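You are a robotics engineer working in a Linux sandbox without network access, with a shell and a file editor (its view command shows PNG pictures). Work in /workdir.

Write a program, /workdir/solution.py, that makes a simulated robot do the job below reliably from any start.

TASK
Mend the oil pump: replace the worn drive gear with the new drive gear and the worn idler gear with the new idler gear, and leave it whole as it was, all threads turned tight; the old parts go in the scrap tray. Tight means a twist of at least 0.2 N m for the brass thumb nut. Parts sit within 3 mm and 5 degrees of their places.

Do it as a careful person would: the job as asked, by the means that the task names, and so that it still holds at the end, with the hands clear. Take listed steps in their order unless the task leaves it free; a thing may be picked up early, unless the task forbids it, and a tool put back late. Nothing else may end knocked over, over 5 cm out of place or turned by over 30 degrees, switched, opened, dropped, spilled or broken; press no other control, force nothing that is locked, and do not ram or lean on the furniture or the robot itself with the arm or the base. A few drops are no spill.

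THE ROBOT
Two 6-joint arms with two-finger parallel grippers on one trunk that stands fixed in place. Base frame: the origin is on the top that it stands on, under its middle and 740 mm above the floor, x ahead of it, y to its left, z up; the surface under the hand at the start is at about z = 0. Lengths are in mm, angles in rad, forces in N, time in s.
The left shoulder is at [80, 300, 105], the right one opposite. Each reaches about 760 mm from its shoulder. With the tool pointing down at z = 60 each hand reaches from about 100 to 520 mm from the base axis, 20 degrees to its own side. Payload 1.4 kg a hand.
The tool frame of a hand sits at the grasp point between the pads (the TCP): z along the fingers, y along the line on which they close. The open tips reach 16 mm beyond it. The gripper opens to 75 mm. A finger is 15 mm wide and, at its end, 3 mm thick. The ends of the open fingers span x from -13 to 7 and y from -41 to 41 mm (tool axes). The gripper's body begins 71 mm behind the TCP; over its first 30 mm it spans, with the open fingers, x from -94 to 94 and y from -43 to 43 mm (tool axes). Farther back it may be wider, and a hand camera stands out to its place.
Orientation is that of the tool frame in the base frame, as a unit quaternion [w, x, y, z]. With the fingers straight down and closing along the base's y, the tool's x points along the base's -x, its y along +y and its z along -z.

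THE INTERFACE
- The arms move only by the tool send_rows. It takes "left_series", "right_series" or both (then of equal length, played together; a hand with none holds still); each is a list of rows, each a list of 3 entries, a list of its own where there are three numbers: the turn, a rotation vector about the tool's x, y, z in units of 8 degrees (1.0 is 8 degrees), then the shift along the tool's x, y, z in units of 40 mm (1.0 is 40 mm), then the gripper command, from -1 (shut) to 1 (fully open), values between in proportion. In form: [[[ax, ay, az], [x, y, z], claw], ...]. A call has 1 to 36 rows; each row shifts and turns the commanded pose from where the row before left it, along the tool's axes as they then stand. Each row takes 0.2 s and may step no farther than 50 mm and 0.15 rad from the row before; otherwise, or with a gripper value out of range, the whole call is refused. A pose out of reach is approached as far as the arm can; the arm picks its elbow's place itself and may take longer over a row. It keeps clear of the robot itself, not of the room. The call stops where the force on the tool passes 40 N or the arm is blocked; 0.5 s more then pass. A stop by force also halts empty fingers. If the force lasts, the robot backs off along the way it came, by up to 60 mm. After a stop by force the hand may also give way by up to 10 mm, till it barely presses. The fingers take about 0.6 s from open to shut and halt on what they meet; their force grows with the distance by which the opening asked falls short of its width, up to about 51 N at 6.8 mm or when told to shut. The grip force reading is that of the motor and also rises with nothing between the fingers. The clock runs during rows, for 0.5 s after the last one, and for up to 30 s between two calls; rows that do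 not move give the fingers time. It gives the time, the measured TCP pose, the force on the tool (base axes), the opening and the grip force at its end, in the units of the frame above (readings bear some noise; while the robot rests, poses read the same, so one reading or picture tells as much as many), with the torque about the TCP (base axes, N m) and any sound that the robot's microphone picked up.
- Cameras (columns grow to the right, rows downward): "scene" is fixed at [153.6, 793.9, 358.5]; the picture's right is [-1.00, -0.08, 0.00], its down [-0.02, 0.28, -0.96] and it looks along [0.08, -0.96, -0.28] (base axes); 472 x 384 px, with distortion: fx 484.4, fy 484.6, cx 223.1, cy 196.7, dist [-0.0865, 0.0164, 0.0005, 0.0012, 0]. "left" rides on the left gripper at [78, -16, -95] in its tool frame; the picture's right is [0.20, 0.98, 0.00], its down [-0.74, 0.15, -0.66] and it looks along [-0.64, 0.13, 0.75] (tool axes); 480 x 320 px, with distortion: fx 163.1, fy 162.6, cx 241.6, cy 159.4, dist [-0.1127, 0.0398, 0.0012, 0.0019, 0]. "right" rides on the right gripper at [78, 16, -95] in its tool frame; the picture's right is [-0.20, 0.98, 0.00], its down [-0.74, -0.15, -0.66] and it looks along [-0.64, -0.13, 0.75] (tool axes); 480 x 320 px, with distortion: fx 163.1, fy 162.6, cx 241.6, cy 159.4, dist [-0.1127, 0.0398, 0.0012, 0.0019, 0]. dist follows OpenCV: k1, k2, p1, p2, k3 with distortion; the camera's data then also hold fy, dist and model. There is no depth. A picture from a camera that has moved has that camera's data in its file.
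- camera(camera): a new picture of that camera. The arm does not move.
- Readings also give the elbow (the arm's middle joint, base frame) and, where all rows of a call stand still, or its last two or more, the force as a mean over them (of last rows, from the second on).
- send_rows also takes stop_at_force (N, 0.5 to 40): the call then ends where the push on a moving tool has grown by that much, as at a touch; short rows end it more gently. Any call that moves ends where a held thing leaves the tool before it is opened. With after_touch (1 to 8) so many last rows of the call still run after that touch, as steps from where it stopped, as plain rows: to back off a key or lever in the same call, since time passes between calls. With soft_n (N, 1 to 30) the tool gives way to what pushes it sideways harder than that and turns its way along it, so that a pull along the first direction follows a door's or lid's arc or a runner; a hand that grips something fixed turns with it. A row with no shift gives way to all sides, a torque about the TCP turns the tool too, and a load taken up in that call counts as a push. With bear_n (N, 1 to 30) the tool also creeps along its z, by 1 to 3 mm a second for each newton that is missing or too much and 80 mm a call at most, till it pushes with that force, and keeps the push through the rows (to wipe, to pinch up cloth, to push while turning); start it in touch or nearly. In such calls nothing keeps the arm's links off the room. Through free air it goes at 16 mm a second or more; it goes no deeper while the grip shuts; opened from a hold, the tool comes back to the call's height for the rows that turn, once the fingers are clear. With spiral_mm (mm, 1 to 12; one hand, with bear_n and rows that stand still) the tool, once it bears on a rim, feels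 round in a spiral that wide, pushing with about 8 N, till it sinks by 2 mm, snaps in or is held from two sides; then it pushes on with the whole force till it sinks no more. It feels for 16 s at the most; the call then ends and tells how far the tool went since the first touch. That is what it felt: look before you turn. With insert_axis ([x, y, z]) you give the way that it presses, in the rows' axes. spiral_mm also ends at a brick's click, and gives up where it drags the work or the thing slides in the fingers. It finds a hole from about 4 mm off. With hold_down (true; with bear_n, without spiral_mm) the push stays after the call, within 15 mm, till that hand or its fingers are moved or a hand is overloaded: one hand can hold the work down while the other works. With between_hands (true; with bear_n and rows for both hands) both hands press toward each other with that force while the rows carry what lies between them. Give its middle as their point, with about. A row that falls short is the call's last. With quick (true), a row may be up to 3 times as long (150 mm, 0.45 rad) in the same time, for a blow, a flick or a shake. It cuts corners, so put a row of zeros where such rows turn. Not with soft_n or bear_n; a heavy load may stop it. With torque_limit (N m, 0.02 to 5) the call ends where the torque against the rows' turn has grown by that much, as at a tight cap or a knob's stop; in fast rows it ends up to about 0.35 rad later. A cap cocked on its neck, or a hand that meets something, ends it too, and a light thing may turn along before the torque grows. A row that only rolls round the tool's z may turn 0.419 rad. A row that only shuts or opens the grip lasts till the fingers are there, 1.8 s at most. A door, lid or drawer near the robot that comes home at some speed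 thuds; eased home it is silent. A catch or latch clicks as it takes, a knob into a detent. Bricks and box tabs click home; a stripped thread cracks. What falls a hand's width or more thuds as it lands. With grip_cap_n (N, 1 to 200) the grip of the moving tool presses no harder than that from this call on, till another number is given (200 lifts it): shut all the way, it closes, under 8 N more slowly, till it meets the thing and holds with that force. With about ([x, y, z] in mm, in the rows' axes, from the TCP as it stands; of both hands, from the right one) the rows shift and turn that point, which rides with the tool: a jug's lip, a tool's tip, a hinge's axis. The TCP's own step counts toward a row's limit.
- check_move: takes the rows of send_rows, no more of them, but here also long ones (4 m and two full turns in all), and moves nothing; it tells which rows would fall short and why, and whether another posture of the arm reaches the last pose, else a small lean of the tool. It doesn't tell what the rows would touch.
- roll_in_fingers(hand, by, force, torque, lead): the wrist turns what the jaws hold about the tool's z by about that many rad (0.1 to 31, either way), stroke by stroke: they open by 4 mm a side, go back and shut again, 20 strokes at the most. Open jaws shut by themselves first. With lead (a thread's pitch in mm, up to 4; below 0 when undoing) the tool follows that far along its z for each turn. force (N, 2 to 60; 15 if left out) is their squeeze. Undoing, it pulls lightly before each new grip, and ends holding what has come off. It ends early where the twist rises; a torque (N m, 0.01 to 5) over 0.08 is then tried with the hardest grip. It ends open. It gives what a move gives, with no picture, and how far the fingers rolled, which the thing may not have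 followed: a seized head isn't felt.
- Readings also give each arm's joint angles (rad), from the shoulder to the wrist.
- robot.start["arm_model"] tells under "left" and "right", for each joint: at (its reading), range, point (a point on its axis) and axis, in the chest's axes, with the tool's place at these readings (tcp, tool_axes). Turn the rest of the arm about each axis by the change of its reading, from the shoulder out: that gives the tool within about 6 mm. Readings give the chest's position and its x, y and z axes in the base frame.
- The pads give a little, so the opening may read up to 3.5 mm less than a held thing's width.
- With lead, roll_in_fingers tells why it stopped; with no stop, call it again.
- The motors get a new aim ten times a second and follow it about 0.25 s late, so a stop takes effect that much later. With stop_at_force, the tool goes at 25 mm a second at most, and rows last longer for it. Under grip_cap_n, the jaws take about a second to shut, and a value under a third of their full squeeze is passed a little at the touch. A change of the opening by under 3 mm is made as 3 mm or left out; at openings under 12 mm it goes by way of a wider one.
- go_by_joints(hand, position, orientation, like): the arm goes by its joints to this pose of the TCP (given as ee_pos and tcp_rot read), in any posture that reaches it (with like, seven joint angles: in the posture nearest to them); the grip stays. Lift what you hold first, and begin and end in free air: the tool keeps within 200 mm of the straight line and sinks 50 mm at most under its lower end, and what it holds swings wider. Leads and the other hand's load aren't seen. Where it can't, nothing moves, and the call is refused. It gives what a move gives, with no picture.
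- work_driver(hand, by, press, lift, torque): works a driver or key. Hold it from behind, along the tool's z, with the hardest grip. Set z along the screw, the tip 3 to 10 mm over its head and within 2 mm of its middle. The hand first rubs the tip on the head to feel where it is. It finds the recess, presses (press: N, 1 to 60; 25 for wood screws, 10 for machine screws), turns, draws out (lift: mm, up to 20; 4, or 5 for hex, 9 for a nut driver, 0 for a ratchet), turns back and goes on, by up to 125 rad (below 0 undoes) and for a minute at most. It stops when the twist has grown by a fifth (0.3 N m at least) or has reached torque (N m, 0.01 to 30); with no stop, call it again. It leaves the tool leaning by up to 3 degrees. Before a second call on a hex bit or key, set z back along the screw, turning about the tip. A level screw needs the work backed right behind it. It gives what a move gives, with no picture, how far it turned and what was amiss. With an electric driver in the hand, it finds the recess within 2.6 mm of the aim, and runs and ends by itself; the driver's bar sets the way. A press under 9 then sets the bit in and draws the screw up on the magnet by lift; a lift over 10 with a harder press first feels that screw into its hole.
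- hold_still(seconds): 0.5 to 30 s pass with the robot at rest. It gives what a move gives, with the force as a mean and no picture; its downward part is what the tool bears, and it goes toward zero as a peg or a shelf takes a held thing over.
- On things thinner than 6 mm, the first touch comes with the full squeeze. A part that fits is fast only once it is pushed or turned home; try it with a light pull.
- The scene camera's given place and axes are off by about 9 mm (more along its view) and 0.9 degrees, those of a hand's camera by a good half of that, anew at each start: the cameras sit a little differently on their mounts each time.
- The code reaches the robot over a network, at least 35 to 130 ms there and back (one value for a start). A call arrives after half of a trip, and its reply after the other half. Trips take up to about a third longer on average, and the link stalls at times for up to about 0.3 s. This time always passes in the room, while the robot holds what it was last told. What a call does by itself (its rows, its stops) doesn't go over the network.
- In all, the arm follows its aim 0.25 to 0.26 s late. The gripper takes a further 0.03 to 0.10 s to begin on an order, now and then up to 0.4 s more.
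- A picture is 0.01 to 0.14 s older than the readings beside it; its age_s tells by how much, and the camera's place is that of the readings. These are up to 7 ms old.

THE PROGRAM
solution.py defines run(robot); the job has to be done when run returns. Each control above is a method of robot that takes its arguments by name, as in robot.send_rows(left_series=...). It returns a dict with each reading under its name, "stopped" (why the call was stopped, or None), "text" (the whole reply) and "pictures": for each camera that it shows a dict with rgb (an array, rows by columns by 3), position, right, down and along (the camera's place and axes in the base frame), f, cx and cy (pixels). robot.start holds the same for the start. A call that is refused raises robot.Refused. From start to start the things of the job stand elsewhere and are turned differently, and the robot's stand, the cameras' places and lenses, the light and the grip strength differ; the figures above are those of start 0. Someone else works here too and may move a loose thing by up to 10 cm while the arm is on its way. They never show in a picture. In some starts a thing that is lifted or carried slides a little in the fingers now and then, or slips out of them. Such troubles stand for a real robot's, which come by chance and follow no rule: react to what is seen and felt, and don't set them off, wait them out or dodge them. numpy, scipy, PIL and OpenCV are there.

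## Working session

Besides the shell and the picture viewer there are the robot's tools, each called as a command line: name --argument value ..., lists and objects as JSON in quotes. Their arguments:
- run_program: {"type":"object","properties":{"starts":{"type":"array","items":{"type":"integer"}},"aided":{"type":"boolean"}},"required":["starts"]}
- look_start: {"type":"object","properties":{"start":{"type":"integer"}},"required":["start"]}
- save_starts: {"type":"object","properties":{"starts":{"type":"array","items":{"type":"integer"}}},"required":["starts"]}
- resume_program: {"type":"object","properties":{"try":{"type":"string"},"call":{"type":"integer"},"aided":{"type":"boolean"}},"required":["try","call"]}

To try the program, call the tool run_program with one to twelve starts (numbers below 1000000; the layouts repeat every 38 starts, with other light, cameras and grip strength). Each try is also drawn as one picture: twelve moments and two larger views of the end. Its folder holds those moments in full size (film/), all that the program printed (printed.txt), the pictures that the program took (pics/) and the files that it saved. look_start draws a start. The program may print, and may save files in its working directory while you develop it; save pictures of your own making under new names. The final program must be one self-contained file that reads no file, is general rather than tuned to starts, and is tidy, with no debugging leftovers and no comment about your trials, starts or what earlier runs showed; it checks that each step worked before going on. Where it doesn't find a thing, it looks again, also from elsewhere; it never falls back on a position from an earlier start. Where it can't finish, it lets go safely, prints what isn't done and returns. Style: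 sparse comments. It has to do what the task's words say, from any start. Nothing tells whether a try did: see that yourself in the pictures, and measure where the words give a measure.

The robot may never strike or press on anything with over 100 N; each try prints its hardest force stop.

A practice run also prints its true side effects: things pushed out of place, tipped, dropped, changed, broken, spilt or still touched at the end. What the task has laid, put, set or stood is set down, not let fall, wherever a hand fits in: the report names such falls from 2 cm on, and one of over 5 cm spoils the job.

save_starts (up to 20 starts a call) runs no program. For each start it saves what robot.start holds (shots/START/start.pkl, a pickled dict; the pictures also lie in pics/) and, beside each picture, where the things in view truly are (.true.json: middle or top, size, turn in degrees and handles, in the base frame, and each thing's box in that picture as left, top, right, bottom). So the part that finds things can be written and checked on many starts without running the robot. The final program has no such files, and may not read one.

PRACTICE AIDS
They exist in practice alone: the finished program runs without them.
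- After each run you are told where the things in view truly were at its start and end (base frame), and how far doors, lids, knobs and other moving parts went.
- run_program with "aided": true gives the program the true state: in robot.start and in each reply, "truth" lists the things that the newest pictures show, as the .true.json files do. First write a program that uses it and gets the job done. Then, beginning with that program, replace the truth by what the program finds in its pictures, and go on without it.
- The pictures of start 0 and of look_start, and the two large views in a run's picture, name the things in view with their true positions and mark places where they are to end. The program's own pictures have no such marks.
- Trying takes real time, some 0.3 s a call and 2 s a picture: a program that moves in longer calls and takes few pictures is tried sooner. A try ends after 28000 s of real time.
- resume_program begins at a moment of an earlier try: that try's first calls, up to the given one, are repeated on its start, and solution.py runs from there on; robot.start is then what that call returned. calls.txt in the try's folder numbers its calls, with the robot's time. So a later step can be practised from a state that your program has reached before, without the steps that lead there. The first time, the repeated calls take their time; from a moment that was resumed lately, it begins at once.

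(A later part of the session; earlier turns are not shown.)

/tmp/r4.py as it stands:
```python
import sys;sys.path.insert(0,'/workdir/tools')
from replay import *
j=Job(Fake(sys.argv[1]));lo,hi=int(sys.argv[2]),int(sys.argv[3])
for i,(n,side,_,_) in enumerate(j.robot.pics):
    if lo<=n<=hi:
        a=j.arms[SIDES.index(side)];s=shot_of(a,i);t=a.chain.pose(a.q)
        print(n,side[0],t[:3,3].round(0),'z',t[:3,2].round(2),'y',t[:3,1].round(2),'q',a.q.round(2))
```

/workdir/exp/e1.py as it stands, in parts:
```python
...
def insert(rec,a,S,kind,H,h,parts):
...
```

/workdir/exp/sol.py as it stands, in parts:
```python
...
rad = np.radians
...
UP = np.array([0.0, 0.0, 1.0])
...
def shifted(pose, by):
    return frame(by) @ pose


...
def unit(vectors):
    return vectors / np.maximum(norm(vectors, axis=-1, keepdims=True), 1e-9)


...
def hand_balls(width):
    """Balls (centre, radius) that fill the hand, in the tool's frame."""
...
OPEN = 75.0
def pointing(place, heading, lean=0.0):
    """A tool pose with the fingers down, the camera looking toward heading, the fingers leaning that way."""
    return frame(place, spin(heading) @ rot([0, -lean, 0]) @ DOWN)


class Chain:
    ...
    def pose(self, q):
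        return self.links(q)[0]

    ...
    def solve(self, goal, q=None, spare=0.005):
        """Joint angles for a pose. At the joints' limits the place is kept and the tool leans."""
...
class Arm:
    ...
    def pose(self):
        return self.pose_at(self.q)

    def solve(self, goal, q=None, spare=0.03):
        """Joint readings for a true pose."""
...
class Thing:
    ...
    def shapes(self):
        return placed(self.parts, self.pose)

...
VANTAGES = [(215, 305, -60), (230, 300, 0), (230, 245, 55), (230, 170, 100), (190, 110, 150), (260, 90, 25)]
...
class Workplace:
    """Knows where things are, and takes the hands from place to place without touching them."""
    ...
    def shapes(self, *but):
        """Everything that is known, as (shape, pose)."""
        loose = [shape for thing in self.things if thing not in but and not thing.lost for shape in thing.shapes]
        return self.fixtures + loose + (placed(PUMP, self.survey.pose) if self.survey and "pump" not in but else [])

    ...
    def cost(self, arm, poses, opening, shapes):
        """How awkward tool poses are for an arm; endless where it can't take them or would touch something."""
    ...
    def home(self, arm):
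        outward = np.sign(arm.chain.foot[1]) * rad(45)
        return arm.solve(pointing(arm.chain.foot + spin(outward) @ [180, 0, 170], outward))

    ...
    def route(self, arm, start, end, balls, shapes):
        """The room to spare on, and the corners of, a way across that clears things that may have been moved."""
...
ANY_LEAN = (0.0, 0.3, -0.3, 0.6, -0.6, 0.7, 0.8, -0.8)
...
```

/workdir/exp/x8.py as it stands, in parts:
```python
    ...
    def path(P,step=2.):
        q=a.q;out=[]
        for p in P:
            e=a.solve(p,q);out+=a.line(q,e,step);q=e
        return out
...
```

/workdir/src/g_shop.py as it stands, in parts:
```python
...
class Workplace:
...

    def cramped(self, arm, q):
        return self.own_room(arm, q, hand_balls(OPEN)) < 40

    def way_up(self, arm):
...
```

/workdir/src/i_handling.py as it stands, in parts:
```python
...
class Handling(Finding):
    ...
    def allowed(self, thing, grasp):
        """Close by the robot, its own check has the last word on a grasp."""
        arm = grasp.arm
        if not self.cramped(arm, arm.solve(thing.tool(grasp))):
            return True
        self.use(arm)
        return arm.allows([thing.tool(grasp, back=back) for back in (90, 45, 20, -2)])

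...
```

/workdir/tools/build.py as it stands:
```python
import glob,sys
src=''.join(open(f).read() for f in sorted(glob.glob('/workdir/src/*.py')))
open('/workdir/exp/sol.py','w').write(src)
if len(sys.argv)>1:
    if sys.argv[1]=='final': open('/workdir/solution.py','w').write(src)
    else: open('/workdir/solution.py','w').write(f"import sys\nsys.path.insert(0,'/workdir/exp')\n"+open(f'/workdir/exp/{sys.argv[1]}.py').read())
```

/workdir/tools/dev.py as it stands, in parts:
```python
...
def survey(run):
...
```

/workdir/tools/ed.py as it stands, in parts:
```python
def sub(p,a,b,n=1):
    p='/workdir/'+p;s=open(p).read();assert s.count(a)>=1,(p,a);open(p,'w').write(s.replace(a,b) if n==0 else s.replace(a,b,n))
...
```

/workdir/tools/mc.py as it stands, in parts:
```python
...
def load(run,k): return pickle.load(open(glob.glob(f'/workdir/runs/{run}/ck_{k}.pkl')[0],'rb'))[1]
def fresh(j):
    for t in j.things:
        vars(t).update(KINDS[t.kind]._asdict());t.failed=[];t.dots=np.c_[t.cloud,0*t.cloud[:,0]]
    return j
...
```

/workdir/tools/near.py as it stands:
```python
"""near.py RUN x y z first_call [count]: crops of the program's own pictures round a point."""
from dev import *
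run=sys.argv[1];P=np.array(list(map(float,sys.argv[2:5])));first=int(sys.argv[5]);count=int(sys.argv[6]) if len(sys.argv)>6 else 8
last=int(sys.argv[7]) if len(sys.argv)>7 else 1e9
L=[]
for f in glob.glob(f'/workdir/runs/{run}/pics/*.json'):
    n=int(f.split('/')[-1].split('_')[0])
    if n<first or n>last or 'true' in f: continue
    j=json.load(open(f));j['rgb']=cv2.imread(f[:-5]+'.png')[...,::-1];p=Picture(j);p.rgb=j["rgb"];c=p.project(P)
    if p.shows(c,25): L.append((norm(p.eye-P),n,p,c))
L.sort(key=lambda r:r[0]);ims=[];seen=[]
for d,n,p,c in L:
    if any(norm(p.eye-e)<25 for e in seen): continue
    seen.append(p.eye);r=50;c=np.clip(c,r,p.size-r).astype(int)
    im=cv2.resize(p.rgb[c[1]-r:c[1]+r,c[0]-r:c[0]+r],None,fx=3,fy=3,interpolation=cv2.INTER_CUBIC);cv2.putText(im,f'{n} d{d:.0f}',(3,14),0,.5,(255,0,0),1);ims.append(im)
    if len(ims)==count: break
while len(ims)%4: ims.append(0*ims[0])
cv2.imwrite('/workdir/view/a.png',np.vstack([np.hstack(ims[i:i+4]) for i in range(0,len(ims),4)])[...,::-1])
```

```bash
cd /workdir && grep -v "strokes\|pump #\|stroke end\|allowed\|   press" runs/061_start1041/log.txt | cut -c1-190 | head -60
```

```text
[4 744] [('new drive gear', [220.0, -34.0, 69.0]), ('new idler gear', [99.0, 102.0, 25.0]), ('pump cover', [225.0, -511.0, 9.0]), ('brass thumb nut', [322.0, 86.0, 8.0]), ('brass thumb nut',
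[4 744] STEP fit the new idler gear
[42 861]   judge #9 new idler gear [212. 196.   0.] 1 0.3s spare -0.38 [0.06 0.16 0.03] [227. 194.  26.] tilt 2 [-0.68 -0.35 -0.12 -0.2 ]
[42 861]   judge #9 new idler gear [212. 196.   0.] 12 8.5s spare -0.57 [0.36 0.1  0.25] [227. 224.  27.] tilt 61 [-0.47 -0.45 -0.28 -0.45]
[52 890]   judge #12 new idler gear [268. -16.   8.] 1 0.4s spare -0.12 [0.13 0.13 0.08] [272. -34.  34.] tilt 176 [-0.16 -0.43 -0.19 -0.32]
[52 890]   judge #12 new idler gear [268. -16.   8.] 12 10.3s spare -0.32 [0.28 0.21 0.24] [263. -28.  27.] tilt 89 [ 0.08 -0.13  0.09 -0.13]
[63 936]   judge #15 new idler gear [176. -20.   8.] 1 0.4s spare -0.36 [-0.01 -0.03  0.17] [178. -24.  36.] tilt 178 [-0.33 -0.38 -0.14 -0.24]
[63 936]   judge #15 new idler gear [176. -20.   8.] 12 8.4s spare -0.28 [0.22 0.2  0.12] [198. -25.  36.] tilt 48 [-0.09 -0.55 -0.08 -0.28]
[124 1122]   judge #36 new idler gear [ 20. 104.   0.] 1 0.4s spare -0.11 [0.06 0.1  0.15] [ 23. 106.  17.] tilt 1 [-0.33 -0.27 -0.21 -0.22]
[124 1122]   judge #36 new idler gear [ 20. 104.   0.] 12 8.3s spare 0.14 [0.5  0.42 0.43] [ 22. 107.  21.] tilt 129 [-0.33 -0.37 -0.04 -0.16]
[124 1122]  FOUND [('new idler gear', array([ 22., 107.,  21.]), 129, 'NoneType', 'T[27.0, 111.0] z-16.0 y-120.0 t130')]
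[129 1136]  choose new idler gear None 0.0s
[229 1146]  choose new idler gear ('right', 3.14, 0.0, 37, 0, 0, 0) 3.9s
[232 1162]   sight #37 new idler gear 0.64 [  0.9 105.5  37.2  43.9  -3.6  11.3] d [-3.9 -2.6  2.8] T[27.0, 111.0] z-16.0 y-120.0 t130
[235 1164]   sight #38 new idler gear 0.68 [ -1.3 105.7  38.   43.6  -3.   12.3] d [-2.2  0.2  0.8] T[27.0, 111.0] z-16.0 y-120.0 t130
[237 1166]   sight #39 new idler gear 0.68 [ -1.3 106.1  37.7  44.   -3.   12.4] d [-0.   0.4 -0.2] T[27.0, 111.0] z-16.0 y-120.0 t130
[238 1168]  closed new idler gear 37.1 [-1.   0.1 -0.3]
[240 1171]   held #40 0.72 [15.1  0.  -7.2] d [ 0.1  0.1  0.1 -0.1  0.2  0.4] at [ -1.2 106.1  75.6  43.9  -3.4  11.5] w 37.1 T[27.0, 112.0] z21.0 y-120.0 t130
[240 1171]  put right (array([117.7, -49.2,  17.8, -14.8,  55.3, 121.3]), 88)
[243 1187]   held #41 0.05 0.36 0.04 0.07 [15.1 -0.2 -7.2] d [ 0.  -0.2 -0.  -0.  -0.5 -0.4] at [117.5 -53.8  50.7 -15.6  55.1 122.1] w 37.1 T[109.0, -31.0] z26.0 y13.0 t89
[245 1190]  let go [118.6 -44.1  15.6 -15.   55.2 121.4] [-0.3 -1.2  4. ]
[269 1241]   judge #48 new idler gear [116. -28.   0.] 1 0.4s spare -0.14 [0.07 0.11 0.05] [112. -26.  16.] tilt 177 [-0.47 -0.78 -0.28 -0.38]
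[269 1241]   judge #48 new idler gear [116. -28.   0.] 12 8.9s spare 0.18 [0.27 0.43 0.4 ] [114. -24.  21.] tilt 89 [-0.03 -0.37  0.29 -0.11]
[269 1241]  FOUND [('new idler gear', array([114., -24.,  21.]), 89, 'NoneType', 'T[111.0, -20.0] z-8.0 y12.0 t90')]
[287 1264]  choose new idler gear ('left', 0.0, 0.7, 11, 0, 0.35, 0) 1.7s
[291 1275]   sight #49 new idler gear 0.58 [118.4 -46.4  17.4 -13.4  55.7 122.8] d [-1.3 -1.4 -3.2] T[111.0, -20.0] z-8.0 y12.0 t90
[294 1278]   sight #50 new idler gear 0.63 [117.2 -47.3  18.3 -14.3  55.5 123.4] d [-1.2 -0.9  0.9] T[111.0, -20.0] z-8.0 y12.0 t90
[296 1280]   sight #51 new idler gear 0.59 [117.2 -49.2  19.6 -14.4  55.5 123.5] d [-0.1 -1.9  1.3] T[111.0, -24.0] z-8.0 y12.0 t90
[297 1281]  closed new idler gear 11.2 [-1.1 -1.3  0.9]
[299 1284]   held #52 0.57 [-37.9   0.3  37.1] d [-0.6  0.  -0.1  0.  -0.3 -0.2] at [121.1 -29.7  59.5 -14.7  55.4 123.6] w 11.2 T[113.0, -4.0] z33.0 y11.0 t89
[299 1284]  put left (array([ 332. ,  168. ,    0. ,    0. ,   -0. , -103.8]), 0)
[301 1290]   held #53 0.59 [-37.7   0.3  37. ] d [ 0.1  0.  -0.1  0.  -0.4  0.2] at [ 330.9  169.9   33.6   -0.7   -1.3 -104.4] w 11.2 T[342.0, 161.0] z38.0 y-179.0 t2
[304 1295]  let go [ 333.   166.8   -5.9   -0.3    1.2 -103.3] [-2.2  0.6  2.6]
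[308 1299]   sight #54 new idler gear 0.62 [ 333.7  165.3   -3.2   -0.4    1.2 -103.3] d [ 1.1 -1.1  2. ] T[344.0, 155.0] z0.0 y-178.0 t0
[308 1299]  choose new idler gear ('left', np.float64(5.89), 0.2, 11, 0, 0, 0) 0.1s
[311 1307]   sight #55 new idler gear 0.52 [ 336.7  164.7   -2.    -0.5    1.1 -103.5] d [ 3.1 -0.5  1.2] T[344.0, 155.0] z0.0 y-178.0 t0
[314 1309]   sight #56 new idler gear 0.53 [ 336.7  164.7   -2.6   -0.5    1.  -103.6] d [-0.   0.  -0.6] T[344.0, 155.0] z0.0 y-178.0 t0
[316 1312]   sight #57 new idler gear 0.45 [ 336.5  165.1   -2.6   -0.4    0.8 -103.1] d [-0.2  0.3 -0. ] T[344.0, 155.0] z0.0 y-178.0 t0
[317 1312]  closed new idler gear 10.8 [-0.4  0.3 -0.1]
[319 1315]   held #58 0.56 [ 7.4 -0.1 51.9] d [ 0.4  0.2  0.1 -0.   0.3  0. ] at [ 335.1  165.7   31.8    0.1    0.4 -103.2] w 10.8 T[342.0, 156.0] z34.0 y-178.0 t0
[319 1315]  sort False [array([0., 0., 0., 0.]), array([ 0.06, -0.21,  1.04,  0.15])]
[321 1319]   held #59 0.52 [ 7.5 -0.1 51.8] d [ 0.   0.  -0.  -0.1  0.1  0. ] at [ 219.5  -59.9  112.3    0.2   -0.7 -159.6] w 10.8 T[215.0, -65.0] z112.0 y126.0 t2
[324 1321]   held #60 0.53 [ 7.6 -0.1 51.9] d [ 0.1  0.   0.1  0.   0.2 -0.1] at [ 225.1  -58.4   82.7    0.1   -0.7 -159. ] w 10.8 T[220.0, -64.0] z83.0 y126.0 t1
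[326 1323]   held #61 0.50 [ 7.7 -0.2 51.9] d [ 0.1 -0.1 -0.1 -0.   0.1 -0.2] at [ 225.   -57.3   69.2    0.5   -6.1 -159. ] w 10.8 T[221.0, -65.0] z67.0 y126.0 t7
[334 1334]   held #62 0.51 [ 7.8 -0.2 51.8] d [ 0.1 -0.  -0.  -0.   0.2 -0. ] at [ 226.5  -58.    73.4    0.3   -5.6 -159. ] w 10.8 T[222.0, -65.0] z71.0 y126.0 t6
[344 1349]   held #63 0.49 [ 7.8 -0.1 51.9] d [ 0.   0.1  0.  -0.1  0.2 -0.1] at [ 225.5  -57.2   73.4    0.1   -5.7 -154.8] w 10.8 T[221.0, -65.0] z71.0 y130.0 t6
[353 1362]   held #64 0.08 0.48 0.08 0.23 [ 7.8 -0.2 51.9] d [-0.  -0.1  0.1 -0.1 -0.   0.3] at [ 224.6  -61.6   34.8   -0.5    0.1 -155.2] w 10.8 T[220.0, -66.0] z35.0 y130.0 t1
[353 1362]  let go [ 224.6  -61.6   34.8   -0.5    0.1 -155.2] [ 0.2 -1.2 -1. ]
[356 1366] STEP put the cover on
[358 1372]  choose cover ('right', 0.0, 0.0, 54, 0, 0, 0) 0.0s
[361 1376]   sight #65 cover 0.03 [ 225. -511.    0.    0.    0. -139.] d [0. 0. 0.] T[225.0, -511.0] z0.0 y131.0 t0
[361 1376] PRINT Trying to put the cover on: the cover is not where it was
[384 1419]   judge #72 cover [ 264. -508.    0.] 1 1.3s spare 0.37 [0.67 0.68 0.72] [ 254. -501.    5.] tilt 1 [2.99 0.   2.99 0.  ]
[384 1419]  FOUND [('cover', array([ 254., -501.,    5.]), 1, 'NoneType', 'T[225.0, -511.0] z0.0 y131.0 t0')]
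[385 1419]  choose cover ('right', 0.0, 0.4, 54, 0, 0, 0) 0.0s
[388 1427]   sight #73 cover 0.59 [ 258.1 -503.3   -4.3    0.2   -0.3 -136.1] d [ 3.9 -1.9  0.3] T[225.0, -511.0] z0.0 y131.0 t0
[391 1429]   sight #74 cover 0.59 [ 259.2 -502.6   -4.6    0.    -0.2 -135.9] d [ 1.1  0.7 -0.2] T[225.0, -511.0] z0.0 y131.0 t0
[395 1434]   sight #75 cover 0.61 [ 259.1 -503.3   -4.4   -0.1   -0.3 -135.9] d [-0.1 -0.7  0.1] T[225.0, -511.0] z0.0 y131.0 t0
[396 1436]  closed cover 53.3 [-0.2 -1.4  0.7]
[398 1438]   held #76 0.61 [ 3.3 -0.1 18.2] d [ 0.1 -0.1 -0.1 -0.2  0.   0.1] at [ 257.8 -500.9   30.8   -0.    -0.8 -135.9] w 53.3 T[224.0, -508.0] z34.0 y131.0 t1
```

```bash
cd /workdir && python3 tools/build.py final && cat > /tmp/w1.py <<'EOF'
import sys;sys.path.insert(0,'/workdir/tools')
from mc import *
import time
Workplace.leeway=0.0
rng=np.random.default_rng(3);runs=[f.split('/')[-2] for f in sorted(glob.glob('/workdir/runs/04[3-6]_*/ck_8.pkl'))]
def back(j,arm,t): return j.route(arm,arm.solve(t),j.home(arm),hand_balls(OPEN),j.shapes())[0]
bad=n=0;t0=time.time()
for run in runs[::2]:
    j=fresh(load(run,8))
    for arm in j.arms:
        side=np.sign(arm.chain.foot[1])
        for aside in (0,.4,-.4):
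            for x,y,h in VANTAGES:
                n+=1;s=back(j,arm,pointing([x,side*y,160],-side*(rad(h)-aside),-.1))
                if s<2: bad+=1;print('vantage',run,arm.side,x,y,aside,round(s,1))
print('vantages',bad,n,round(time.time()-t0))
bad=n=0;t0=time.time()
for i in range(500):
    if i%25==0: run=rng.choice(runs);j=fresh(load(run,8))
    arm=j.arms[rng.integers(2)]
    while True:
        p=np.r_[j.survey.pose[:2,3]+rng.normal(0,170,2),rng.uniform(15,60)];t=pointing(p,rng.uniform(0,6.28),rng.choice(ANY_LEAN))
        if p[0]>20 and j.cost(arm,[t,shifted(t,20*UP)],43,j.shapes())<9: break
    n+=1;s=back(j,arm,shifted(t,45*unit(UP-t[:3,2])))
    if s<2: bad+=1;print('hover',run,arm.side,p.round(),arm.solve(t).round(1),round(s,1))
print('hovers',bad,n,round(time.time()-t0))
EOF
cd tools && timeout 550 python3 /tmp/w1.py 2>&1 | tail -30
```

```text
vantages 0 360 31
hover 045_start88 left [  29. -201.   29.] [ 2.   1.1  0.8  1.3  2.4 -1.4] -8.3
hover 045_start88 left [ 129. -140.   48.] [1.6 0.7 1.2 1.2 2.3 1.5] -13.2
hovers 2 500 127
```

```bash
cd /workdir && python3 - <<'EOF'
import sys;sys.path.insert(0,'/workdir/tools')
from ed import *
sub('src/i_handling.py','for back in (90, 45, 20, -2)])','for back in (90, 45, 20, self.leeway / 4 - 2)])')
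sub('src/g_shop.py','    def cramped(self, arm, q):\n','    def cramped(self, arm, q):\n        """Whether the hand is close by the robot itself."""\n')
EOF
python3 tools/build.py final; awk 'length>120' solution.py; python3 -m pyflakes solution.py 2>/dev/null | head; cp solution.py exp/final_062.py; diff <(cat src_053/*.py) solution.py | grep -c '^[<>]'; wc -l solution.py
```

```text
145
2343 solution.py
```

run_program --starts '[1048,1049,1050,1051,1052,1054,1055,1056,1057,1058,1059,1060]'

```text
start 1048: the program ran to its end; ended at 949 s after 494 calls; force stops 0; side effects: none; picture: runs/062_start1048/film.png
truly, at the start (base frame, mm): new drive gear middle [284.0, 41.0, 34.0], turned -95.0 degrees; new idler gear middle [421.0, 219.0, 25.0], turned -129.0 degrees; pump cover middle [320.0, -100.0, 79.0], turned -90.0 degrees; brass thumb nut middle [320.0, -38.0, 95.0], turned -90.0 degrees; brass thumb nut middle [320.0, -162.0, 95.0], turned -90.0 degrees; worn drive gear middle [320.0, -84.0, 69.0], turned -90.0 degrees; scrap tray top [339.0, -421.0, 4.0], turned -80.0 degrees; scrap tray middle [339.0, -421.0, 15.0], turned -80.0 degrees; leaflet middle [625.0, -159.0, 133.0], turned -94.0 degrees; exhaust valve box middle [60.0, -500.0, 14.0], turned -96.0 degrees
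truly, at the end (base frame, mm): new drive gear middle [320.0, -84.0, 69.0], turned -90.0 degrees; new idler gear middle [320.0, -116.0, 60.0], turned -144.0 degrees; pump cover middle [320.0, -100.0, 79.0], turned -90.0 degrees; brass thumb nut middle [320.0, -38.0, 95.0], turned -77.0 degrees; brass thumb nut middle [320.0, -162.0, 95.0], turned 9.0 degrees; worn drive gear middle [318.0, -397.0, 38.0], turned 177.0 degrees; worn idler gear middle [362.0, -451.0, 29.0], turned -105.0 degrees; exhaust valve box middle [60.0, -500.0, 14.0], turned -96.0 degrees; scrap tray middle [339.0, -421.0, 15.0], turned -80.0 degrees
A thumb nut is tight: the twist reads 0.57 N m.
A thumb nut is tight: the twist reads 0.74 N m.
The pump is mended.

start 1049: the program ran to its end; ended at 952 s after 545 calls; force stops 0; side effects: none; picture: runs/062_start1049/film.png
truly, at the start (base frame, mm): new drive gear middle [267.0, 282.0, 34.0], turned 121.0 degrees; new idler gear middle [181.0, -211.0, 25.0], turned 18.0 degrees; pump cover middle [270.0, -100.0, 79.0], turned -90.0 degrees; brass thumb nut middle [270.0, -38.0, 95.0], turned -90.0 degrees; brass thumb nut middle [270.0, -162.0, 95.0], turned -90.0 degrees; worn drive gear middle [270.0, -84.0, 69.0], turned -90.0 degrees; scrap tray top [319.0, -327.0, 4.0], turned -92.0 degrees; scrap tray middle [319.0, -327.0, 15.0], turned -92.0 degrees; leaflet middle [534.0, -71.0, 133.0], turned -81.0 degrees
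truly, at the end (base frame, mm): new drive gear middle [270.0, -84.0, 69.0], turned 91.0 degrees; new idler gear middle [270.0, -116.0, 60.0], turned -37.0 degrees; pump cover middle [270.0, -99.0, 79.0], turned -90.0 degrees; brass thumb nut middle [270.0, -38.0, 95.0], turned 42.0 degrees; worn drive gear middle [304.0, -300.0, 38.0], turned 154.0 degrees; worn idler gear middle [339.0, -357.0, 29.0], turned -42.0 degrees; scrap tray top [319.0, -327.0, 4.0], turned -92.0 degrees; scrap tray middle [319.0, -327.0, 15.0], turned -92.0 degrees; exhaust valve box middle [10.0, -500.0, 14.0], turned -96.0 degrees
A thumb nut is tight: the twist reads 0.50 N m.
A thumb nut is tight: the twist reads 0.46 N m.
The pump is mended.

start 1050: the program ran to its end; ended at 1365 s after 798 calls; force stops 1, the hardest at 42 N; side effects: none; picture: runs/062_start1050/film.png
truly, at the start (base frame, mm): new drive gear middle [337.0, 228.0, 34.0], turned 15.0 degrees; new idler gear middle [96.0, 54.0, 25.0], turned -130.0 degrees; pump cover middle [220.0, -50.0, 79.0], turned -90.0 degrees; brass thumb nut middle [220.0, 12.0, 95.0], turned -90.0 degrees; brass thumb nut middle [220.0, -112.0, 95.0], turned -90.0 degrees; worn drive gear middle [220.0, -34.0, 69.0], turned -90.0 degrees; scrap tray top [267.0, -345.0, 4.0], turned -127.0 degrees; scrap tray middle [267.0, -345.0, 15.0], turned -127.0 degrees; leaflet middle [587.0, -47.0, 133.0], turned -90.0 degrees
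truly, at the end (base frame, mm): new drive gear middle [220.0, -34.0, 69.0], turned -54.0 degrees; pump cover middle [220.0, -49.0, 79.0], turned -90.0 degrees; brass thumb nut middle [220.0, 12.0, 95.0], turned -2.0 degrees; brass thumb nut middle [220.0, -112.0, 95.0], turned 29.0 degrees; worn drive gear middle [235.0, -358.0, 38.0], turned -129.0 degrees; worn idler gear middle [302.0, -334.0, 29.0], turned -169.0 degrees; scrap tray top [267.0, -345.0, 4.0], turned -127.0 degrees; scrap tray middle [267.0, -345.0, 15.0], turned -127.0 degrees; exhaust valve box middle [-40.0, -450.0, 14.0], turned -96.0 degrees
Trying to fit the new drive gear: the new drive gear slipped out
Trying to fit the new drive gear: the new drive gear does not go in
Trying to fit the new drive gear: the left arm was stopped: stopped in row 9 (left hand): the force on the tool passed its limit at 42 N (the readings are from after the stop); the commanded pose is now the measured one
Trying to fit the new drive gear: the new drive gear slipped out
Trying to put the cover on: the cover slipped out
A thumb nut is tight: the twist reads 0.68 N m.
A thumb nut is tight: the twist reads 0.51 N m.
The pump is mended.

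start 1051: the program ran to its end; ended at 1007 s after 557 calls; force stops 0; side effects: none; picture: runs/062_start1051/film.png
truly, at the start (base frame, mm): new drive gear middle [492.0, 118.0, 34.0], turned -80.0 degrees; new idler gear middle [407.0, 197.0, 25.0], turned -127.0 degrees; pump cover middle [270.0, -100.0, 79.0], turned -90.0 degrees; brass thumb nut middle [270.0, -38.0, 95.0], turned -90.0 degrees; brass thumb nut middle [270.0, -162.0, 95.0], turned -90.0 degrees; worn drive gear middle [270.0, -84.0, 69.0], turned -90.0 degrees; leaflet middle [594.0, -200.0, 133.0], turned -87.0 degrees; scrap tray middle [229.0, -412.0, 15.0], turned -121.0 degrees
truly, at the end (base frame, mm): new drive gear middle [270.0, -84.0, 69.0], turned -152.0 degrees; new idler gear middle [270.0, -116.0, 60.0], turned 171.0 degrees; pump cover middle [270.0, -101.0, 79.0], turned -90.0 degrees; brass thumb nut middle [270.0, -38.0, 95.0], turned -6.0 degrees; brass thumb nut middle [270.0, -162.0, 95.0], turned -26.0 degrees; worn drive gear middle [196.0, -431.0, 38.0], turned 114.0 degrees; worn idler gear middle [259.0, -399.0, 29.0], turned -98.0 degrees; scrap tray top [229.0, -412.0, 4.0], turned -121.0 degrees; scrap tray middle [229.0, -412.0, 15.0], turned -121.0 degrees; exhaust valve box middle [10.0, -500.0, 14.0], turned -96.0 degrees
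A thumb nut is tight: the twist reads 0.57 N m.
A thumb nut is tight: the twist reads 0.54 N m.
The pump is mended.

start 1052: the program ran to its end; ended at 955 s after 528 calls; force stops 0; side effects: none; picture: runs/062_start1052/film.png
truly, at the start (base frame, mm): new drive gear middle [314.0, -76.0, 34.0], turned 87.0 degrees; new idler gear middle [301.0, 241.0, 25.0], turned 110.0 degrees; pump cover middle [220.0, -150.0, 79.0], turned -90.0 degrees; brass thumb nut middle [220.0, -88.0, 95.0], turned -90.0 degrees; brass thumb nut middle [220.0, -212.0, 95.0], turned -90.0 degrees; worn drive gear middle [220.0, -134.0, 69.0], turned -90.0 degrees; scrap tray top [367.0, -460.0, 4.0], turned -107.0 degrees; scrap tray middle [367.0, -460.0, 15.0], turned -107.0 degrees; leaflet middle [488.0, -107.0, 133.0], turned -103.0 degrees; exhaust valve box middle [-40.0, -550.0, 14.0], turned -96.0 degrees
truly, at the end (base frame, mm): new drive gear middle [220.0, -134.0, 69.0], turned 126.0 degrees; new idler gear middle [220.0, -166.0, 60.0], turned 72.0 degrees; pump cover middle [220.0, -150.0, 79.0], turned -90.0 degrees; brass thumb nut middle [220.0, -88.0, 95.0], turned 46.0 degrees; worn drive gear middle [357.0, -427.0, 38.0], turned 134.0 degrees; worn idler gear middle [375.0, -496.0, 29.0], turned -12.0 degrees; scrap tray top [367.0, -460.0, 4.0], turned -107.0 degrees; scrap tray middle [367.0, -460.0, 15.0], turned -107.0 degrees; exhaust valve box middle [-40.0, -550.0, 14.0], turned -96.0 degrees
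A thumb nut is tight: the twist reads 0.54 N m.
A thumb nut is tight: the twist reads 0.65 N m.
The pump is mended.

start 1054: the program ran to its end; ended at 1287 s after 769 calls; force stops 0; side effects: none; picture: runs/062_start1054/film.png
truly, at the start (base frame, mm): new drive gear middle [253.0, 264.0, 34.0], turned -112.0 degrees; new idler gear middle [213.0, 7.0, 25.0], turned 55.0 degrees; pump cover middle [120.0, -100.0, 79.0], turned -90.0 degrees; brass thumb nut middle [120.0, -38.0, 95.0], turned -90.0 degrees; brass thumb nut middle [120.0, -162.0, 95.0], turned -90.0 degrees; worn drive gear middle [120.0, -84.0, 69.0], turned -90.0 degrees; scrap tray top [211.0, -373.0, 4.0], turned -88.0 degrees; scrap tray middle [211.0, -373.0, 15.0], turned -88.0 degrees; leaflet middle [418.0, -66.0, 133.0], turned -83.0 degrees
truly, at the end (base frame, mm): new drive gear middle [120.0, -84.0, 69.0], turned 125.0 degrees; new idler gear middle [120.0, -116.0, 60.0], turned 76.0 degrees; pump cover middle [120.0, -100.0, 79.0], turned -90.0 degrees; brass thumb nut middle [120.0, -38.0, 95.0], turned -52.0 degrees; brass thumb nut middle [120.0, -162.0, 95.0], turned -56.0 degrees; worn drive gear middle [193.0, -404.0, 38.0], turned 121.0 degrees; worn idler gear middle [229.0, -347.0, 29.0], turned -177.0 degrees; scrap tray top [211.0, -373.0, 4.0], turned -88.0 degrees; scrap tray middle [211.0, -373.0, 15.0], turned -88.0 degrees; exhaust valve box middle [-140.0, -500.0, 14.0], turned -96.0 degrees; leaflet middle [418.0, -66.0, 133.0], turned -83.0 degrees
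A thumb nut is tight: the twist reads 0.50 N m.
Trying to screw a thumb nut tight: the nut does not take the thread
A thumb nut is tight: the twist reads 0.57 N m.
The pump is mended.

start 1055: the program ran to its end; ended at 1009 s after 562 calls; force stops 0; side effects: none; picture: runs/062_start1055/film.png
truly, at the start (base frame, mm): new drive gear middle [326.0, 13.0, 34.0], turned -105.0 degrees; new idler gear middle [124.0, -33.0, 25.0], turned 140.0 degrees; pump cover middle [220.0, 50.0, 79.0], turned -90.0 degrees; brass thumb nut middle [220.0, 112.0, 95.0], turned -90.0 degrees; brass thumb nut middle [220.0, -12.0, 95.0], turned -90.0 degrees; worn drive gear middle [220.0, 66.0, 69.0], turned -90.0 degrees; scrap tray top [281.0, -210.0, 4.0], turned -92.0 degrees; scrap tray middle [281.0, -210.0, 15.0], turned -92.0 degrees; leaflet middle [529.0, 171.0, 133.0], turned -73.0 degrees
truly, at the end (base frame, mm): new drive gear middle [220.0, 66.0, 69.0], turned -125.0 degrees; pump cover middle [220.0, 49.0, 79.0], turned -90.0 degrees; brass thumb nut middle [220.0, 112.0, 95.0], turned 71.0 degrees; brass thumb nut middle [220.0, -12.0, 95.0], turned -62.0 degrees; worn drive gear middle [261.0, -241.0, 38.0], turned -93.0 degrees; worn idler gear middle [300.0, -182.0, 29.0], turned 46.0 degrees; scrap tray top [281.0, -210.0, 4.0], turned -92.0 degrees; exhaust valve box middle [-40.0, -350.0, 14.0], turned -96.0 degrees; scrap tray middle [281.0, -210.0, 15.0], turned -92.0 degrees; leaflet middle [529.0, 171.0, 133.0], turned -73.0 degrees
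Trying to screw a thumb nut tight: the thumb nut is not where it was
A thumb nut is tight: the twist reads 0.60 N m.
A thumb nut is tight: the twist reads 0.48 N m.
The pump is mended.

start 1056: the program ran to its end; ended at 972 s after 560 calls; force stops 0; side effects: none; picture: runs/062_start1056/film.png
truly, at the start (base frame, mm): new drive gear middle [310.0, 248.0, 34.0], turned 1.0 degrees; pump cover middle [270.0, -100.0, 79.0], turned -90.0 degrees; brass thumb nut middle [270.0, -38.0, 95.0], turned -90.0 degrees; brass thumb nut middle [270.0, -162.0, 95.0], turned -90.0 degrees; worn drive gear middle [270.0, -84.0, 69.0], turned -90.0 degrees; scrap tray top [238.0, -315.0, 4.0], turned -85.0 degrees; scrap tray middle [238.0, -315.0, 15.0], turned -85.0 degrees; leaflet middle [514.0, -1.0, 133.0], turned -94.0 degrees
truly, at the end (base frame, mm): new drive gear middle [270.0, -84.0, 69.0], turned -54.0 degrees; new idler gear middle [270.0, -116.0, 60.0], turned 108.0 degrees; pump cover middle [271.0, -100.0, 79.0], turned -90.0 degrees; brass thumb nut middle [270.0, -38.0, 95.0], turned 13.0 degrees; brass thumb nut middle [270.0, -162.0, 95.0], turned -145.0 degrees; worn drive gear middle [220.0, -288.0, 38.0], turned -107.0 degrees; worn idler gear middle [260.0, -345.0, 29.0], turned -40.0 degrees; scrap tray top [238.0, -315.0, 4.0], turned -85.0 degrees; scrap tray middle [238.0, -315.0, 15.0], turned -85.0 degrees; exhaust valve box middle [10.0, -500.0, 14.0], turned -96.0 degrees
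A thumb nut is tight: the twist reads 0.67 N m.
A thumb nut is tight: the twist reads 0.60 N m.
The pump is mended.

start 1057: the program ran to its end; ended at 1196 s after 618 calls; force stops 0; side effects: none; picture: runs/062_start1057/film.png
truly, at the start (base frame, mm): new drive gear middle [397.0, 35.0, 34.0], turned -36.0 degrees; new idler gear middle [333.0, 168.0, 25.0], turned -119.0 degrees; pump cover middle [220.0, 50.0, 79.0], turned -90.0 degrees; brass thumb nut middle [220.0, 112.0, 95.0], turned -90.0 degrees; brass thumb nut middle [220.0, -12.0, 95.0], turned -90.0 degrees; worn drive gear middle [220.0, 66.0, 69.0], turned -90.0 degrees; scrap tray top [356.0, -233.0, 4.0], turned -86.0 degrees; scrap tray middle [356.0, -233.0, 15.0], turned -86.0 degrees; leaflet middle [591.0, 23.0, 133.0], turned -89.0 degrees
truly, at the end (base frame, mm): new drive gear middle [220.0, 66.0, 69.0], turned -53.0 degrees; pump cover middle [221.0, 50.0, 79.0], turned -90.0 degrees; brass thumb nut middle [220.0, 112.0, 95.0], turned 16.0 degrees; brass thumb nut middle [220.0, -12.0, 95.0], turned 177.0 degrees; worn drive gear middle [341.0, -263.0, 38.0], turned -150.0 degrees; worn idler gear middle [374.0, -202.0, 29.0], turned -97.0 degrees; scrap tray top [356.0, -233.0, 4.0], turned -86.0 degrees; scrap tray middle [356.0, -233.0, 15.0], turned -86.0 degrees
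A thumb nut is tight: the twist reads 0.58 N m.
Trying to screw a thumb nut tight: the nut does not take the thread
A thumb nut is tight: the twist reads 0.53 N m.
The pump is mended.

start 1058: the program ran to its end; ended at 1381 s after 774 calls; force stops 0; side effects: none; picture: runs/062_start1058/film.png
truly, at the start (base frame, mm): new drive gear middle [158.0, 193.0, 34.0], turned 39.0 degrees; new idler gear middle [94.0, 11.0, 25.0], turned -41.0 degrees; pump cover middle [220.0, 0.0, 79.0], turned -90.0 degrees; brass thumb nut middle [220.0, 62.0, 95.0], turned -90.0 degrees; brass thumb nut middle [220.0, -62.0, 95.0], turned -90.0 degrees; worn drive gear middle [220.0, 16.0, 69.0], turned -90.0 degrees; scrap tray top [241.0, -330.0, 4.0], turned -105.0 degrees; scrap tray middle [241.0, -330.0, 15.0], turned -105.0 degrees; leaflet middle [527.0, -113.0, 133.0], turned -78.0 degrees
truly, at the end (base frame, mm): new drive gear middle [220.0, 16.0, 69.0], turned 91.0 degrees; pump cover middle [220.0, 0.0, 79.0], turned -90.0 degrees; brass thumb nut middle [220.0, 62.0, 95.0], turned 63.0 degrees; brass thumb nut middle [220.0, -62.0, 95.0], turned 35.0 degrees; worn drive gear middle [221.0, -355.0, 38.0], turned -149.0 degrees; worn idler gear middle [268.0, -306.0, 29.0], turned -3.0 degrees; scrap tray top [241.0, -330.0, 4.0], turned -105.0 degrees; scrap tray middle [241.0, -330.0, 15.0], turned -105.0 degrees; exhaust valve box middle [-40.0, -400.0, 14.0], turned -96.0 degrees
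Trying to fit the new drive gear: the new drive gear does not go in
A thumb nut is tight: the twist reads 0.52 N m.
Trying to screw a thumb nut tight: the nut does not take the thread
A thumb nut is tight: the twist reads 0.56 N m.
The pump is mended.

start 1059: the program ran to its end; ended at 1026 s after 558 calls; force stops 0; side effects: none; picture: runs/062_start1059/film.png
truly, at the start (base frame, mm): new drive gear middle [301.0, 92.0, 34.0], turned -43.0 degrees; new idler gear middle [308.0, 406.0, 25.0], turned 12.0 degrees; pump cover middle [170.0, 50.0, 79.0], turned -90.0 degrees; brass thumb nut middle [170.0, 112.0, 95.0], turned -90.0 degrees; brass thumb nut middle [170.0, -12.0, 95.0], turned -90.0 degrees; worn drive gear middle [170.0, 66.0, 69.0], turned -90.0 degrees; scrap tray middle [287.0, -156.0, 15.0], turned -113.0 degrees; leaflet middle [536.0, -13.0, 133.0], turned -87.0 degrees
truly, at the end (base frame, mm): new drive gear middle [170.0, 66.0, 69.0], turned -89.0 degrees; pump cover middle [170.0, 50.0, 79.0], turned -90.0 degrees; brass thumb nut middle [170.0, 112.0, 95.0], turned 36.0 degrees; brass thumb nut middle [170.0, -12.0, 95.0], turned 3.0 degrees; worn idler gear middle [317.0, -136.0, 29.0], turned -130.0 degrees; scrap tray middle [287.0, -156.0, 15.0], turned -113.0 degrees
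Trying to fit the new idler gear: the new idler gear slipped out
A thumb nut is tight: the twist reads 0.50 N m.
A thumb nut is tight: the twist reads 0.49 N m.
The pump is mended.

start 1060: the program ran to its end; ended at 923 s after 488 calls; force stops 0; side effects: none; picture: runs/062_start1060/film.png
truly, at the start (base frame, mm): new drive gear middle [388.0, 155.0, 34.0], turned 160.0 degrees; new idler gear middle [236.0, 84.0, 25.0], turned -91.0 degrees; pump cover middle [220.0, -50.0, 79.0], turned -90.0 degrees; brass thumb nut middle [220.0, 12.0, 95.0], turned -90.0 degrees; brass thumb nut middle [220.0, -112.0, 95.0], turned -90.0 degrees; worn drive gear middle [220.0, -34.0, 69.0], turned -90.0 degrees; scrap tray top [366.0, -271.0, 4.0], turned -99.0 degrees; scrap tray middle [366.0, -271.0, 15.0], turned -99.0 degrees; leaflet middle [588.0, 23.0, 133.0], turned -91.0 degrees
truly, at the end (base frame, mm): new drive gear middle [220.0, -34.0, 69.0], turned 91.0 degrees; pump cover middle [220.0, -51.0, 79.0], turned -90.0 degrees; brass thumb nut middle [220.0, 12.0, 95.0], turned 62.0 degrees; brass thumb nut middle [220.0, -112.0, 95.0], turned 17.0 degrees; worn drive gear middle [345.0, -296.0, 38.0], turned -111.0 degrees; worn idler gear middle [390.0, -246.0, 29.0], turned -152.0 degrees; scrap tray top [366.0, -271.0, 4.0], turned -99.0 degrees; exhaust valve box middle [-40.0, -450.0, 14.0], turned -96.0 degrees; scrap tray middle [366.0, -271.0, 15.0], turned -99.0 degrees
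A thumb nut is tight: the twist reads 0.61 N m.
A thumb nut is tight: the twist reads 0.60 N m.
The pump is mended.
```

```bash
cd /workdir && cmp solution.py exp/final_062.py && echo same && cd tools && python3 verify.py 062 320,-100 270,-100 220,-50 270,-100 220,-150 120,-100 220,50 270,-100 220,50 220,0 170,50 220,-50
```

```text
same
```

View /workdir/view/a.png

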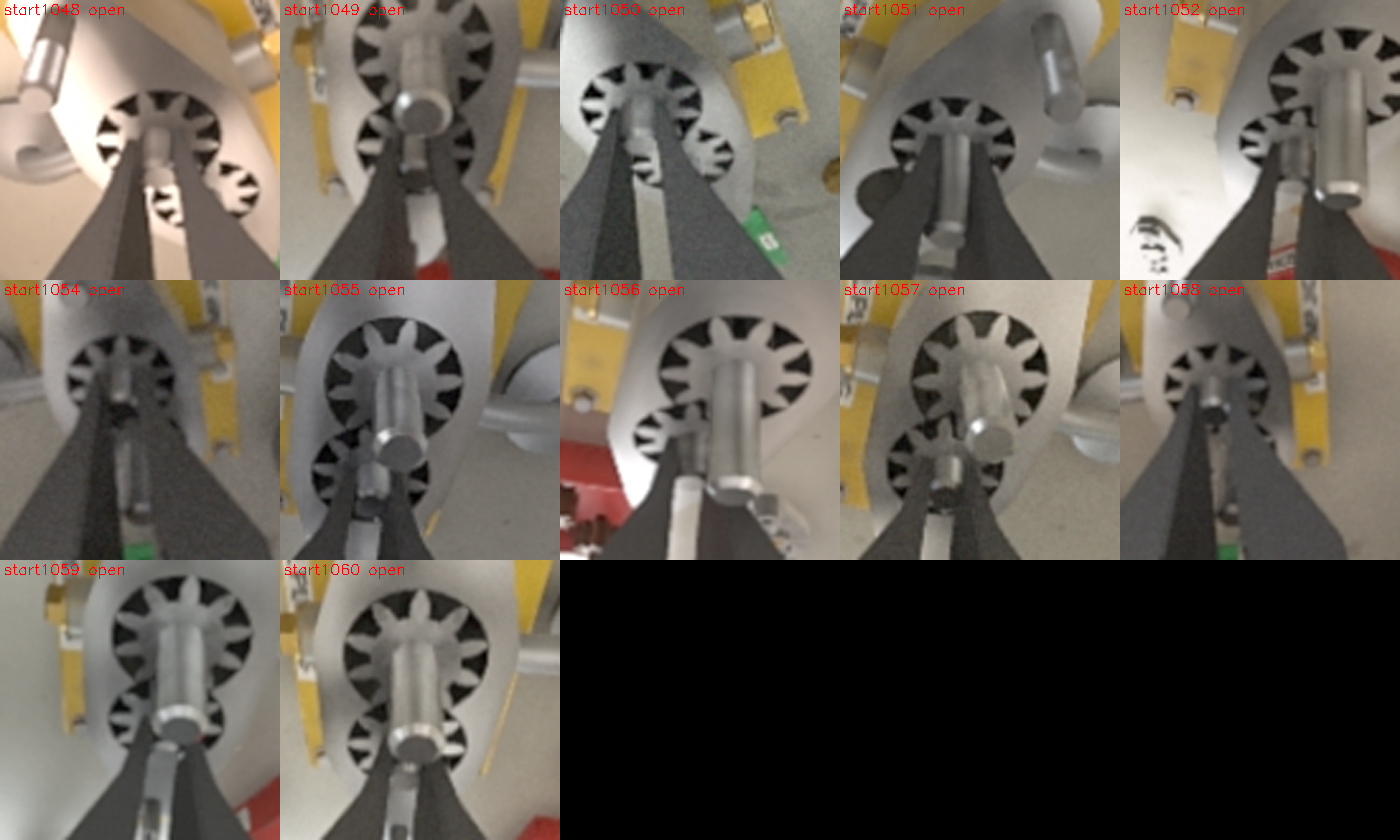

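View /workdir/view/b.png

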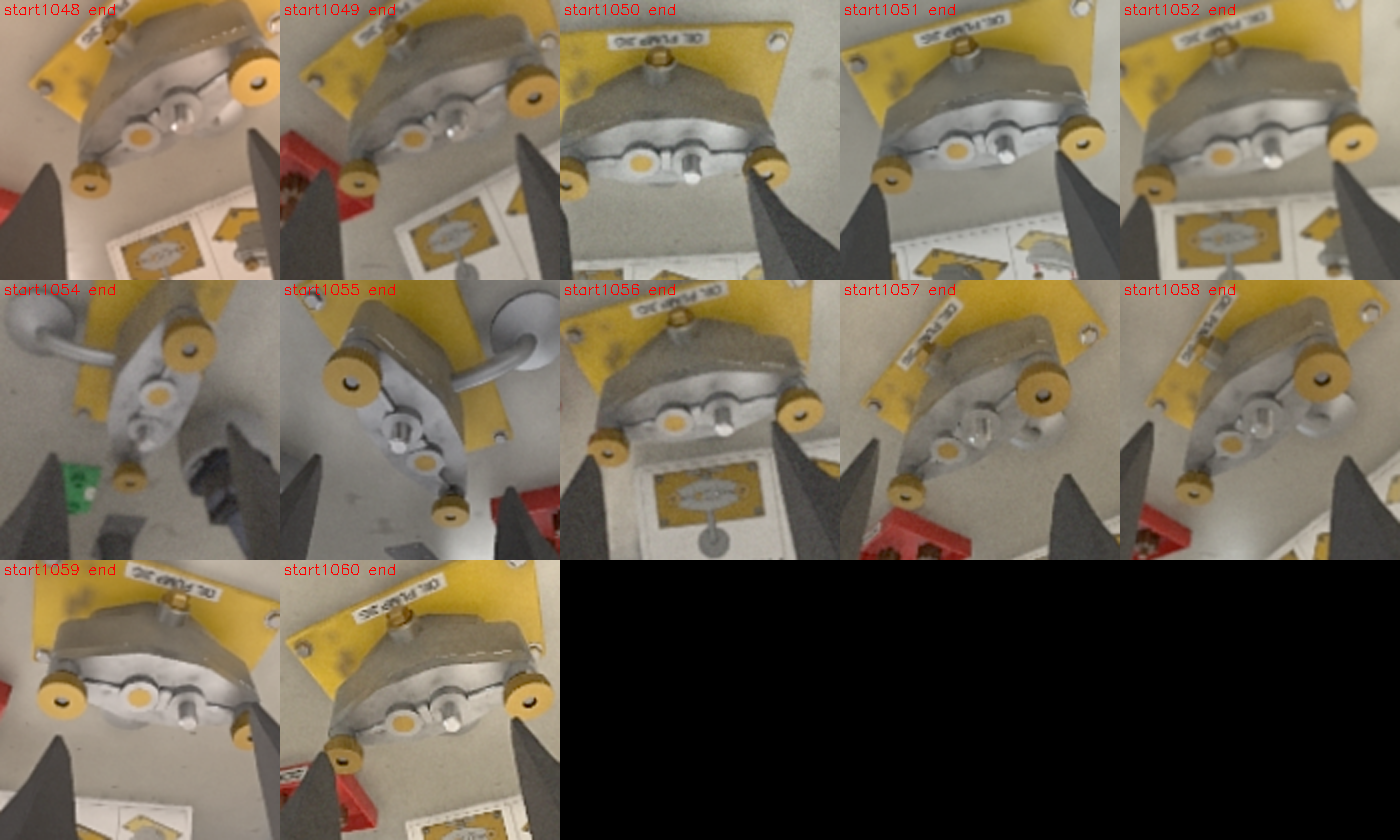

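```bash
cd /workdir/tools && python3 near.py 062_start1059 287 -156 20 300 4 && cp ../view/a.png ../view/c.png; cd ..; grep -n -i "stop\|force" runs/062_start1050/calls.txt | head -5; ls runs/062_start1050/pics/*.png | xargs -n1 basename | sort -n | awk -F_ '$1>290 && $1<620' | tr '\n' ' '
```

```text
292_left.png 294_left.png 304_left.png 307_left.png 310_left.png 314_left.png 317_left.png 320_left.png 323_left.png 327_left.png 330_left.png 332_left.png 335_left.png 337_left.png 340_left.png 342_left.png 357_left.png 368_left.png 386_left.png 404_left.png 422_left.png 440_left.png 468_right.png 471_right.png 475_right.png 478_right.png 481_right.png 484_right.png 487_right.png 490_right.png 493_right.png 497_right.png 500_right.png 504_right.png 507_right.png 509_right.png 512_right.png 514_right.png 525_right.png 535_right.png 590_right.png 593_right.png 597_right.png 600_right.png 602_right.png 605_right.png 607_right.png 617_right.png 
```

View /workdir/view/c.png

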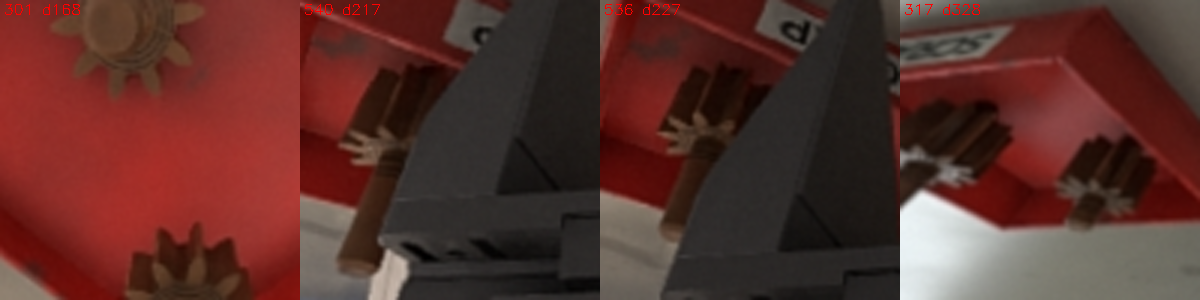

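save_starts --starts '[1050,1058]'

```text
shots/1050: start.pkl, pics/000_scene.true.json, pics/000_right.true.json, pics/000_left.true.json
shots/1058: start.pkl, pics/000_scene.true.json, pics/000_right.true.json, pics/000_left.true.json
```

```bash
cd /workdir && python3 /tmp/r4.py 062_start1050 300 470 | cut -c1-75; python3 - <<'EOF'
import cv2,numpy as np,glob
L=[]
for n in (327,330,332,335,337,340,342,357,368,386,404,422):
    im=cv2.imread(f'/workdir/runs/062_start1050/pics/{n}_left.png')[40:300,110:400].copy();cv2.putText(im,str(n),(3,14),0,.5,(0,0,255),1);L.append(im)
cv2.imwrite('/workdir/view/a.png',np.vstack([np.hstack(L[i:i+4]) for i in range(0,12,4)]))
EOF
```

```text
304 l [288. 239. 152.] z [ 0.17 -0.08 -0.98] y [ 0.16  0.99 -0.05] q [ 0.22
307 l [329. 278. 152.] z [-0.02 -0.28 -0.96] y [ 0.97  0.21 -0.08] q [ 0.06
310 l [313. 190. 152.] z [ 0.06  0.19 -0.98] y [-0.86  0.5   0.04] q [0.38 
314 l [349. 257. 155.] z [-0.06 -0.04 -1.  ] y [-0.99  0.12  0.06] q [-0.03
317 l [290. 236. 111.] z [ 0.17 -0.08 -0.98] y [ 0.18  0.98 -0.05] q [ 0.24
320 l [330. 272. 112.] z [-0.03 -0.28 -0.96] y [ 0.98  0.18 -0.08] q [ 0.08
323 l [316. 184. 112.] z [ 0.08  0.18 -0.98] y [-0.85  0.52  0.03] q [0.39 
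327 l [329. 233.  96.] z [ 0.11 -0.1  -0.99] y [ 0.32  0.95 -0.06] q [ 0.22
330 l [332. 231.  76.] z [ 0.11 -0.1  -0.99] y [ 0.31  0.95 -0.06] q [ 0.22
332 l [335. 229.  51.] z [ 0.11 -0.1  -0.99] y [ 0.31  0.95 -0.06] q [ 0.22
335 l [334. 230.  86.] z [ 0.1  -0.1  -0.99] y [ 0.31  0.95 -0.06] q [ 0.22
337 l [220. -18. 169.] z [-0.05 -0.15 -0.99] y [ 0.98  0.16 -0.08] q [ 1.09
340 l [223. -18. 135.] z [-0.05 -0.15 -0.99] y [ 0.98  0.17 -0.08] q [ 1.08
342 l [222. -15. 129.] z [-0.05 -0.27 -0.96] y [ 0.99  0.14 -0.09] q [ 1.06
357 l [223. -17. 132.] z [-0.05 -0.27 -0.96] y [ 0.99  0.14 -0.09] q [ 1.05
368 l [224. -19. 108.] z [-0.06 -0.22 -0.97] y [ 0.98  0.19 -0.11] q [ 1.06
386 l [224. -19. 107.] z [-0.08 -0.3  -0.95] y [ 0.99  0.11 -0.12] q [ 1.04
404 l [224. -21. 106.] z [-0.04 -0.3  -0.95] y [ 0.96  0.24 -0.12] q [ 1.04
422 l [224. -17. 106.] z [-0.11 -0.38 -0.92] y [ 0.99  0.05 -0.14] q [ 1.01
440 l [223. -20. 108.] z [-0.03 -0.4  -0.92] y [ 0.95  0.27 -0.15] q [ 1.02
468 r [ 213. -101.  150.] z [ 0.    0.18 -0.98] y [-0.97  0.24  0.04] q [ 0
```

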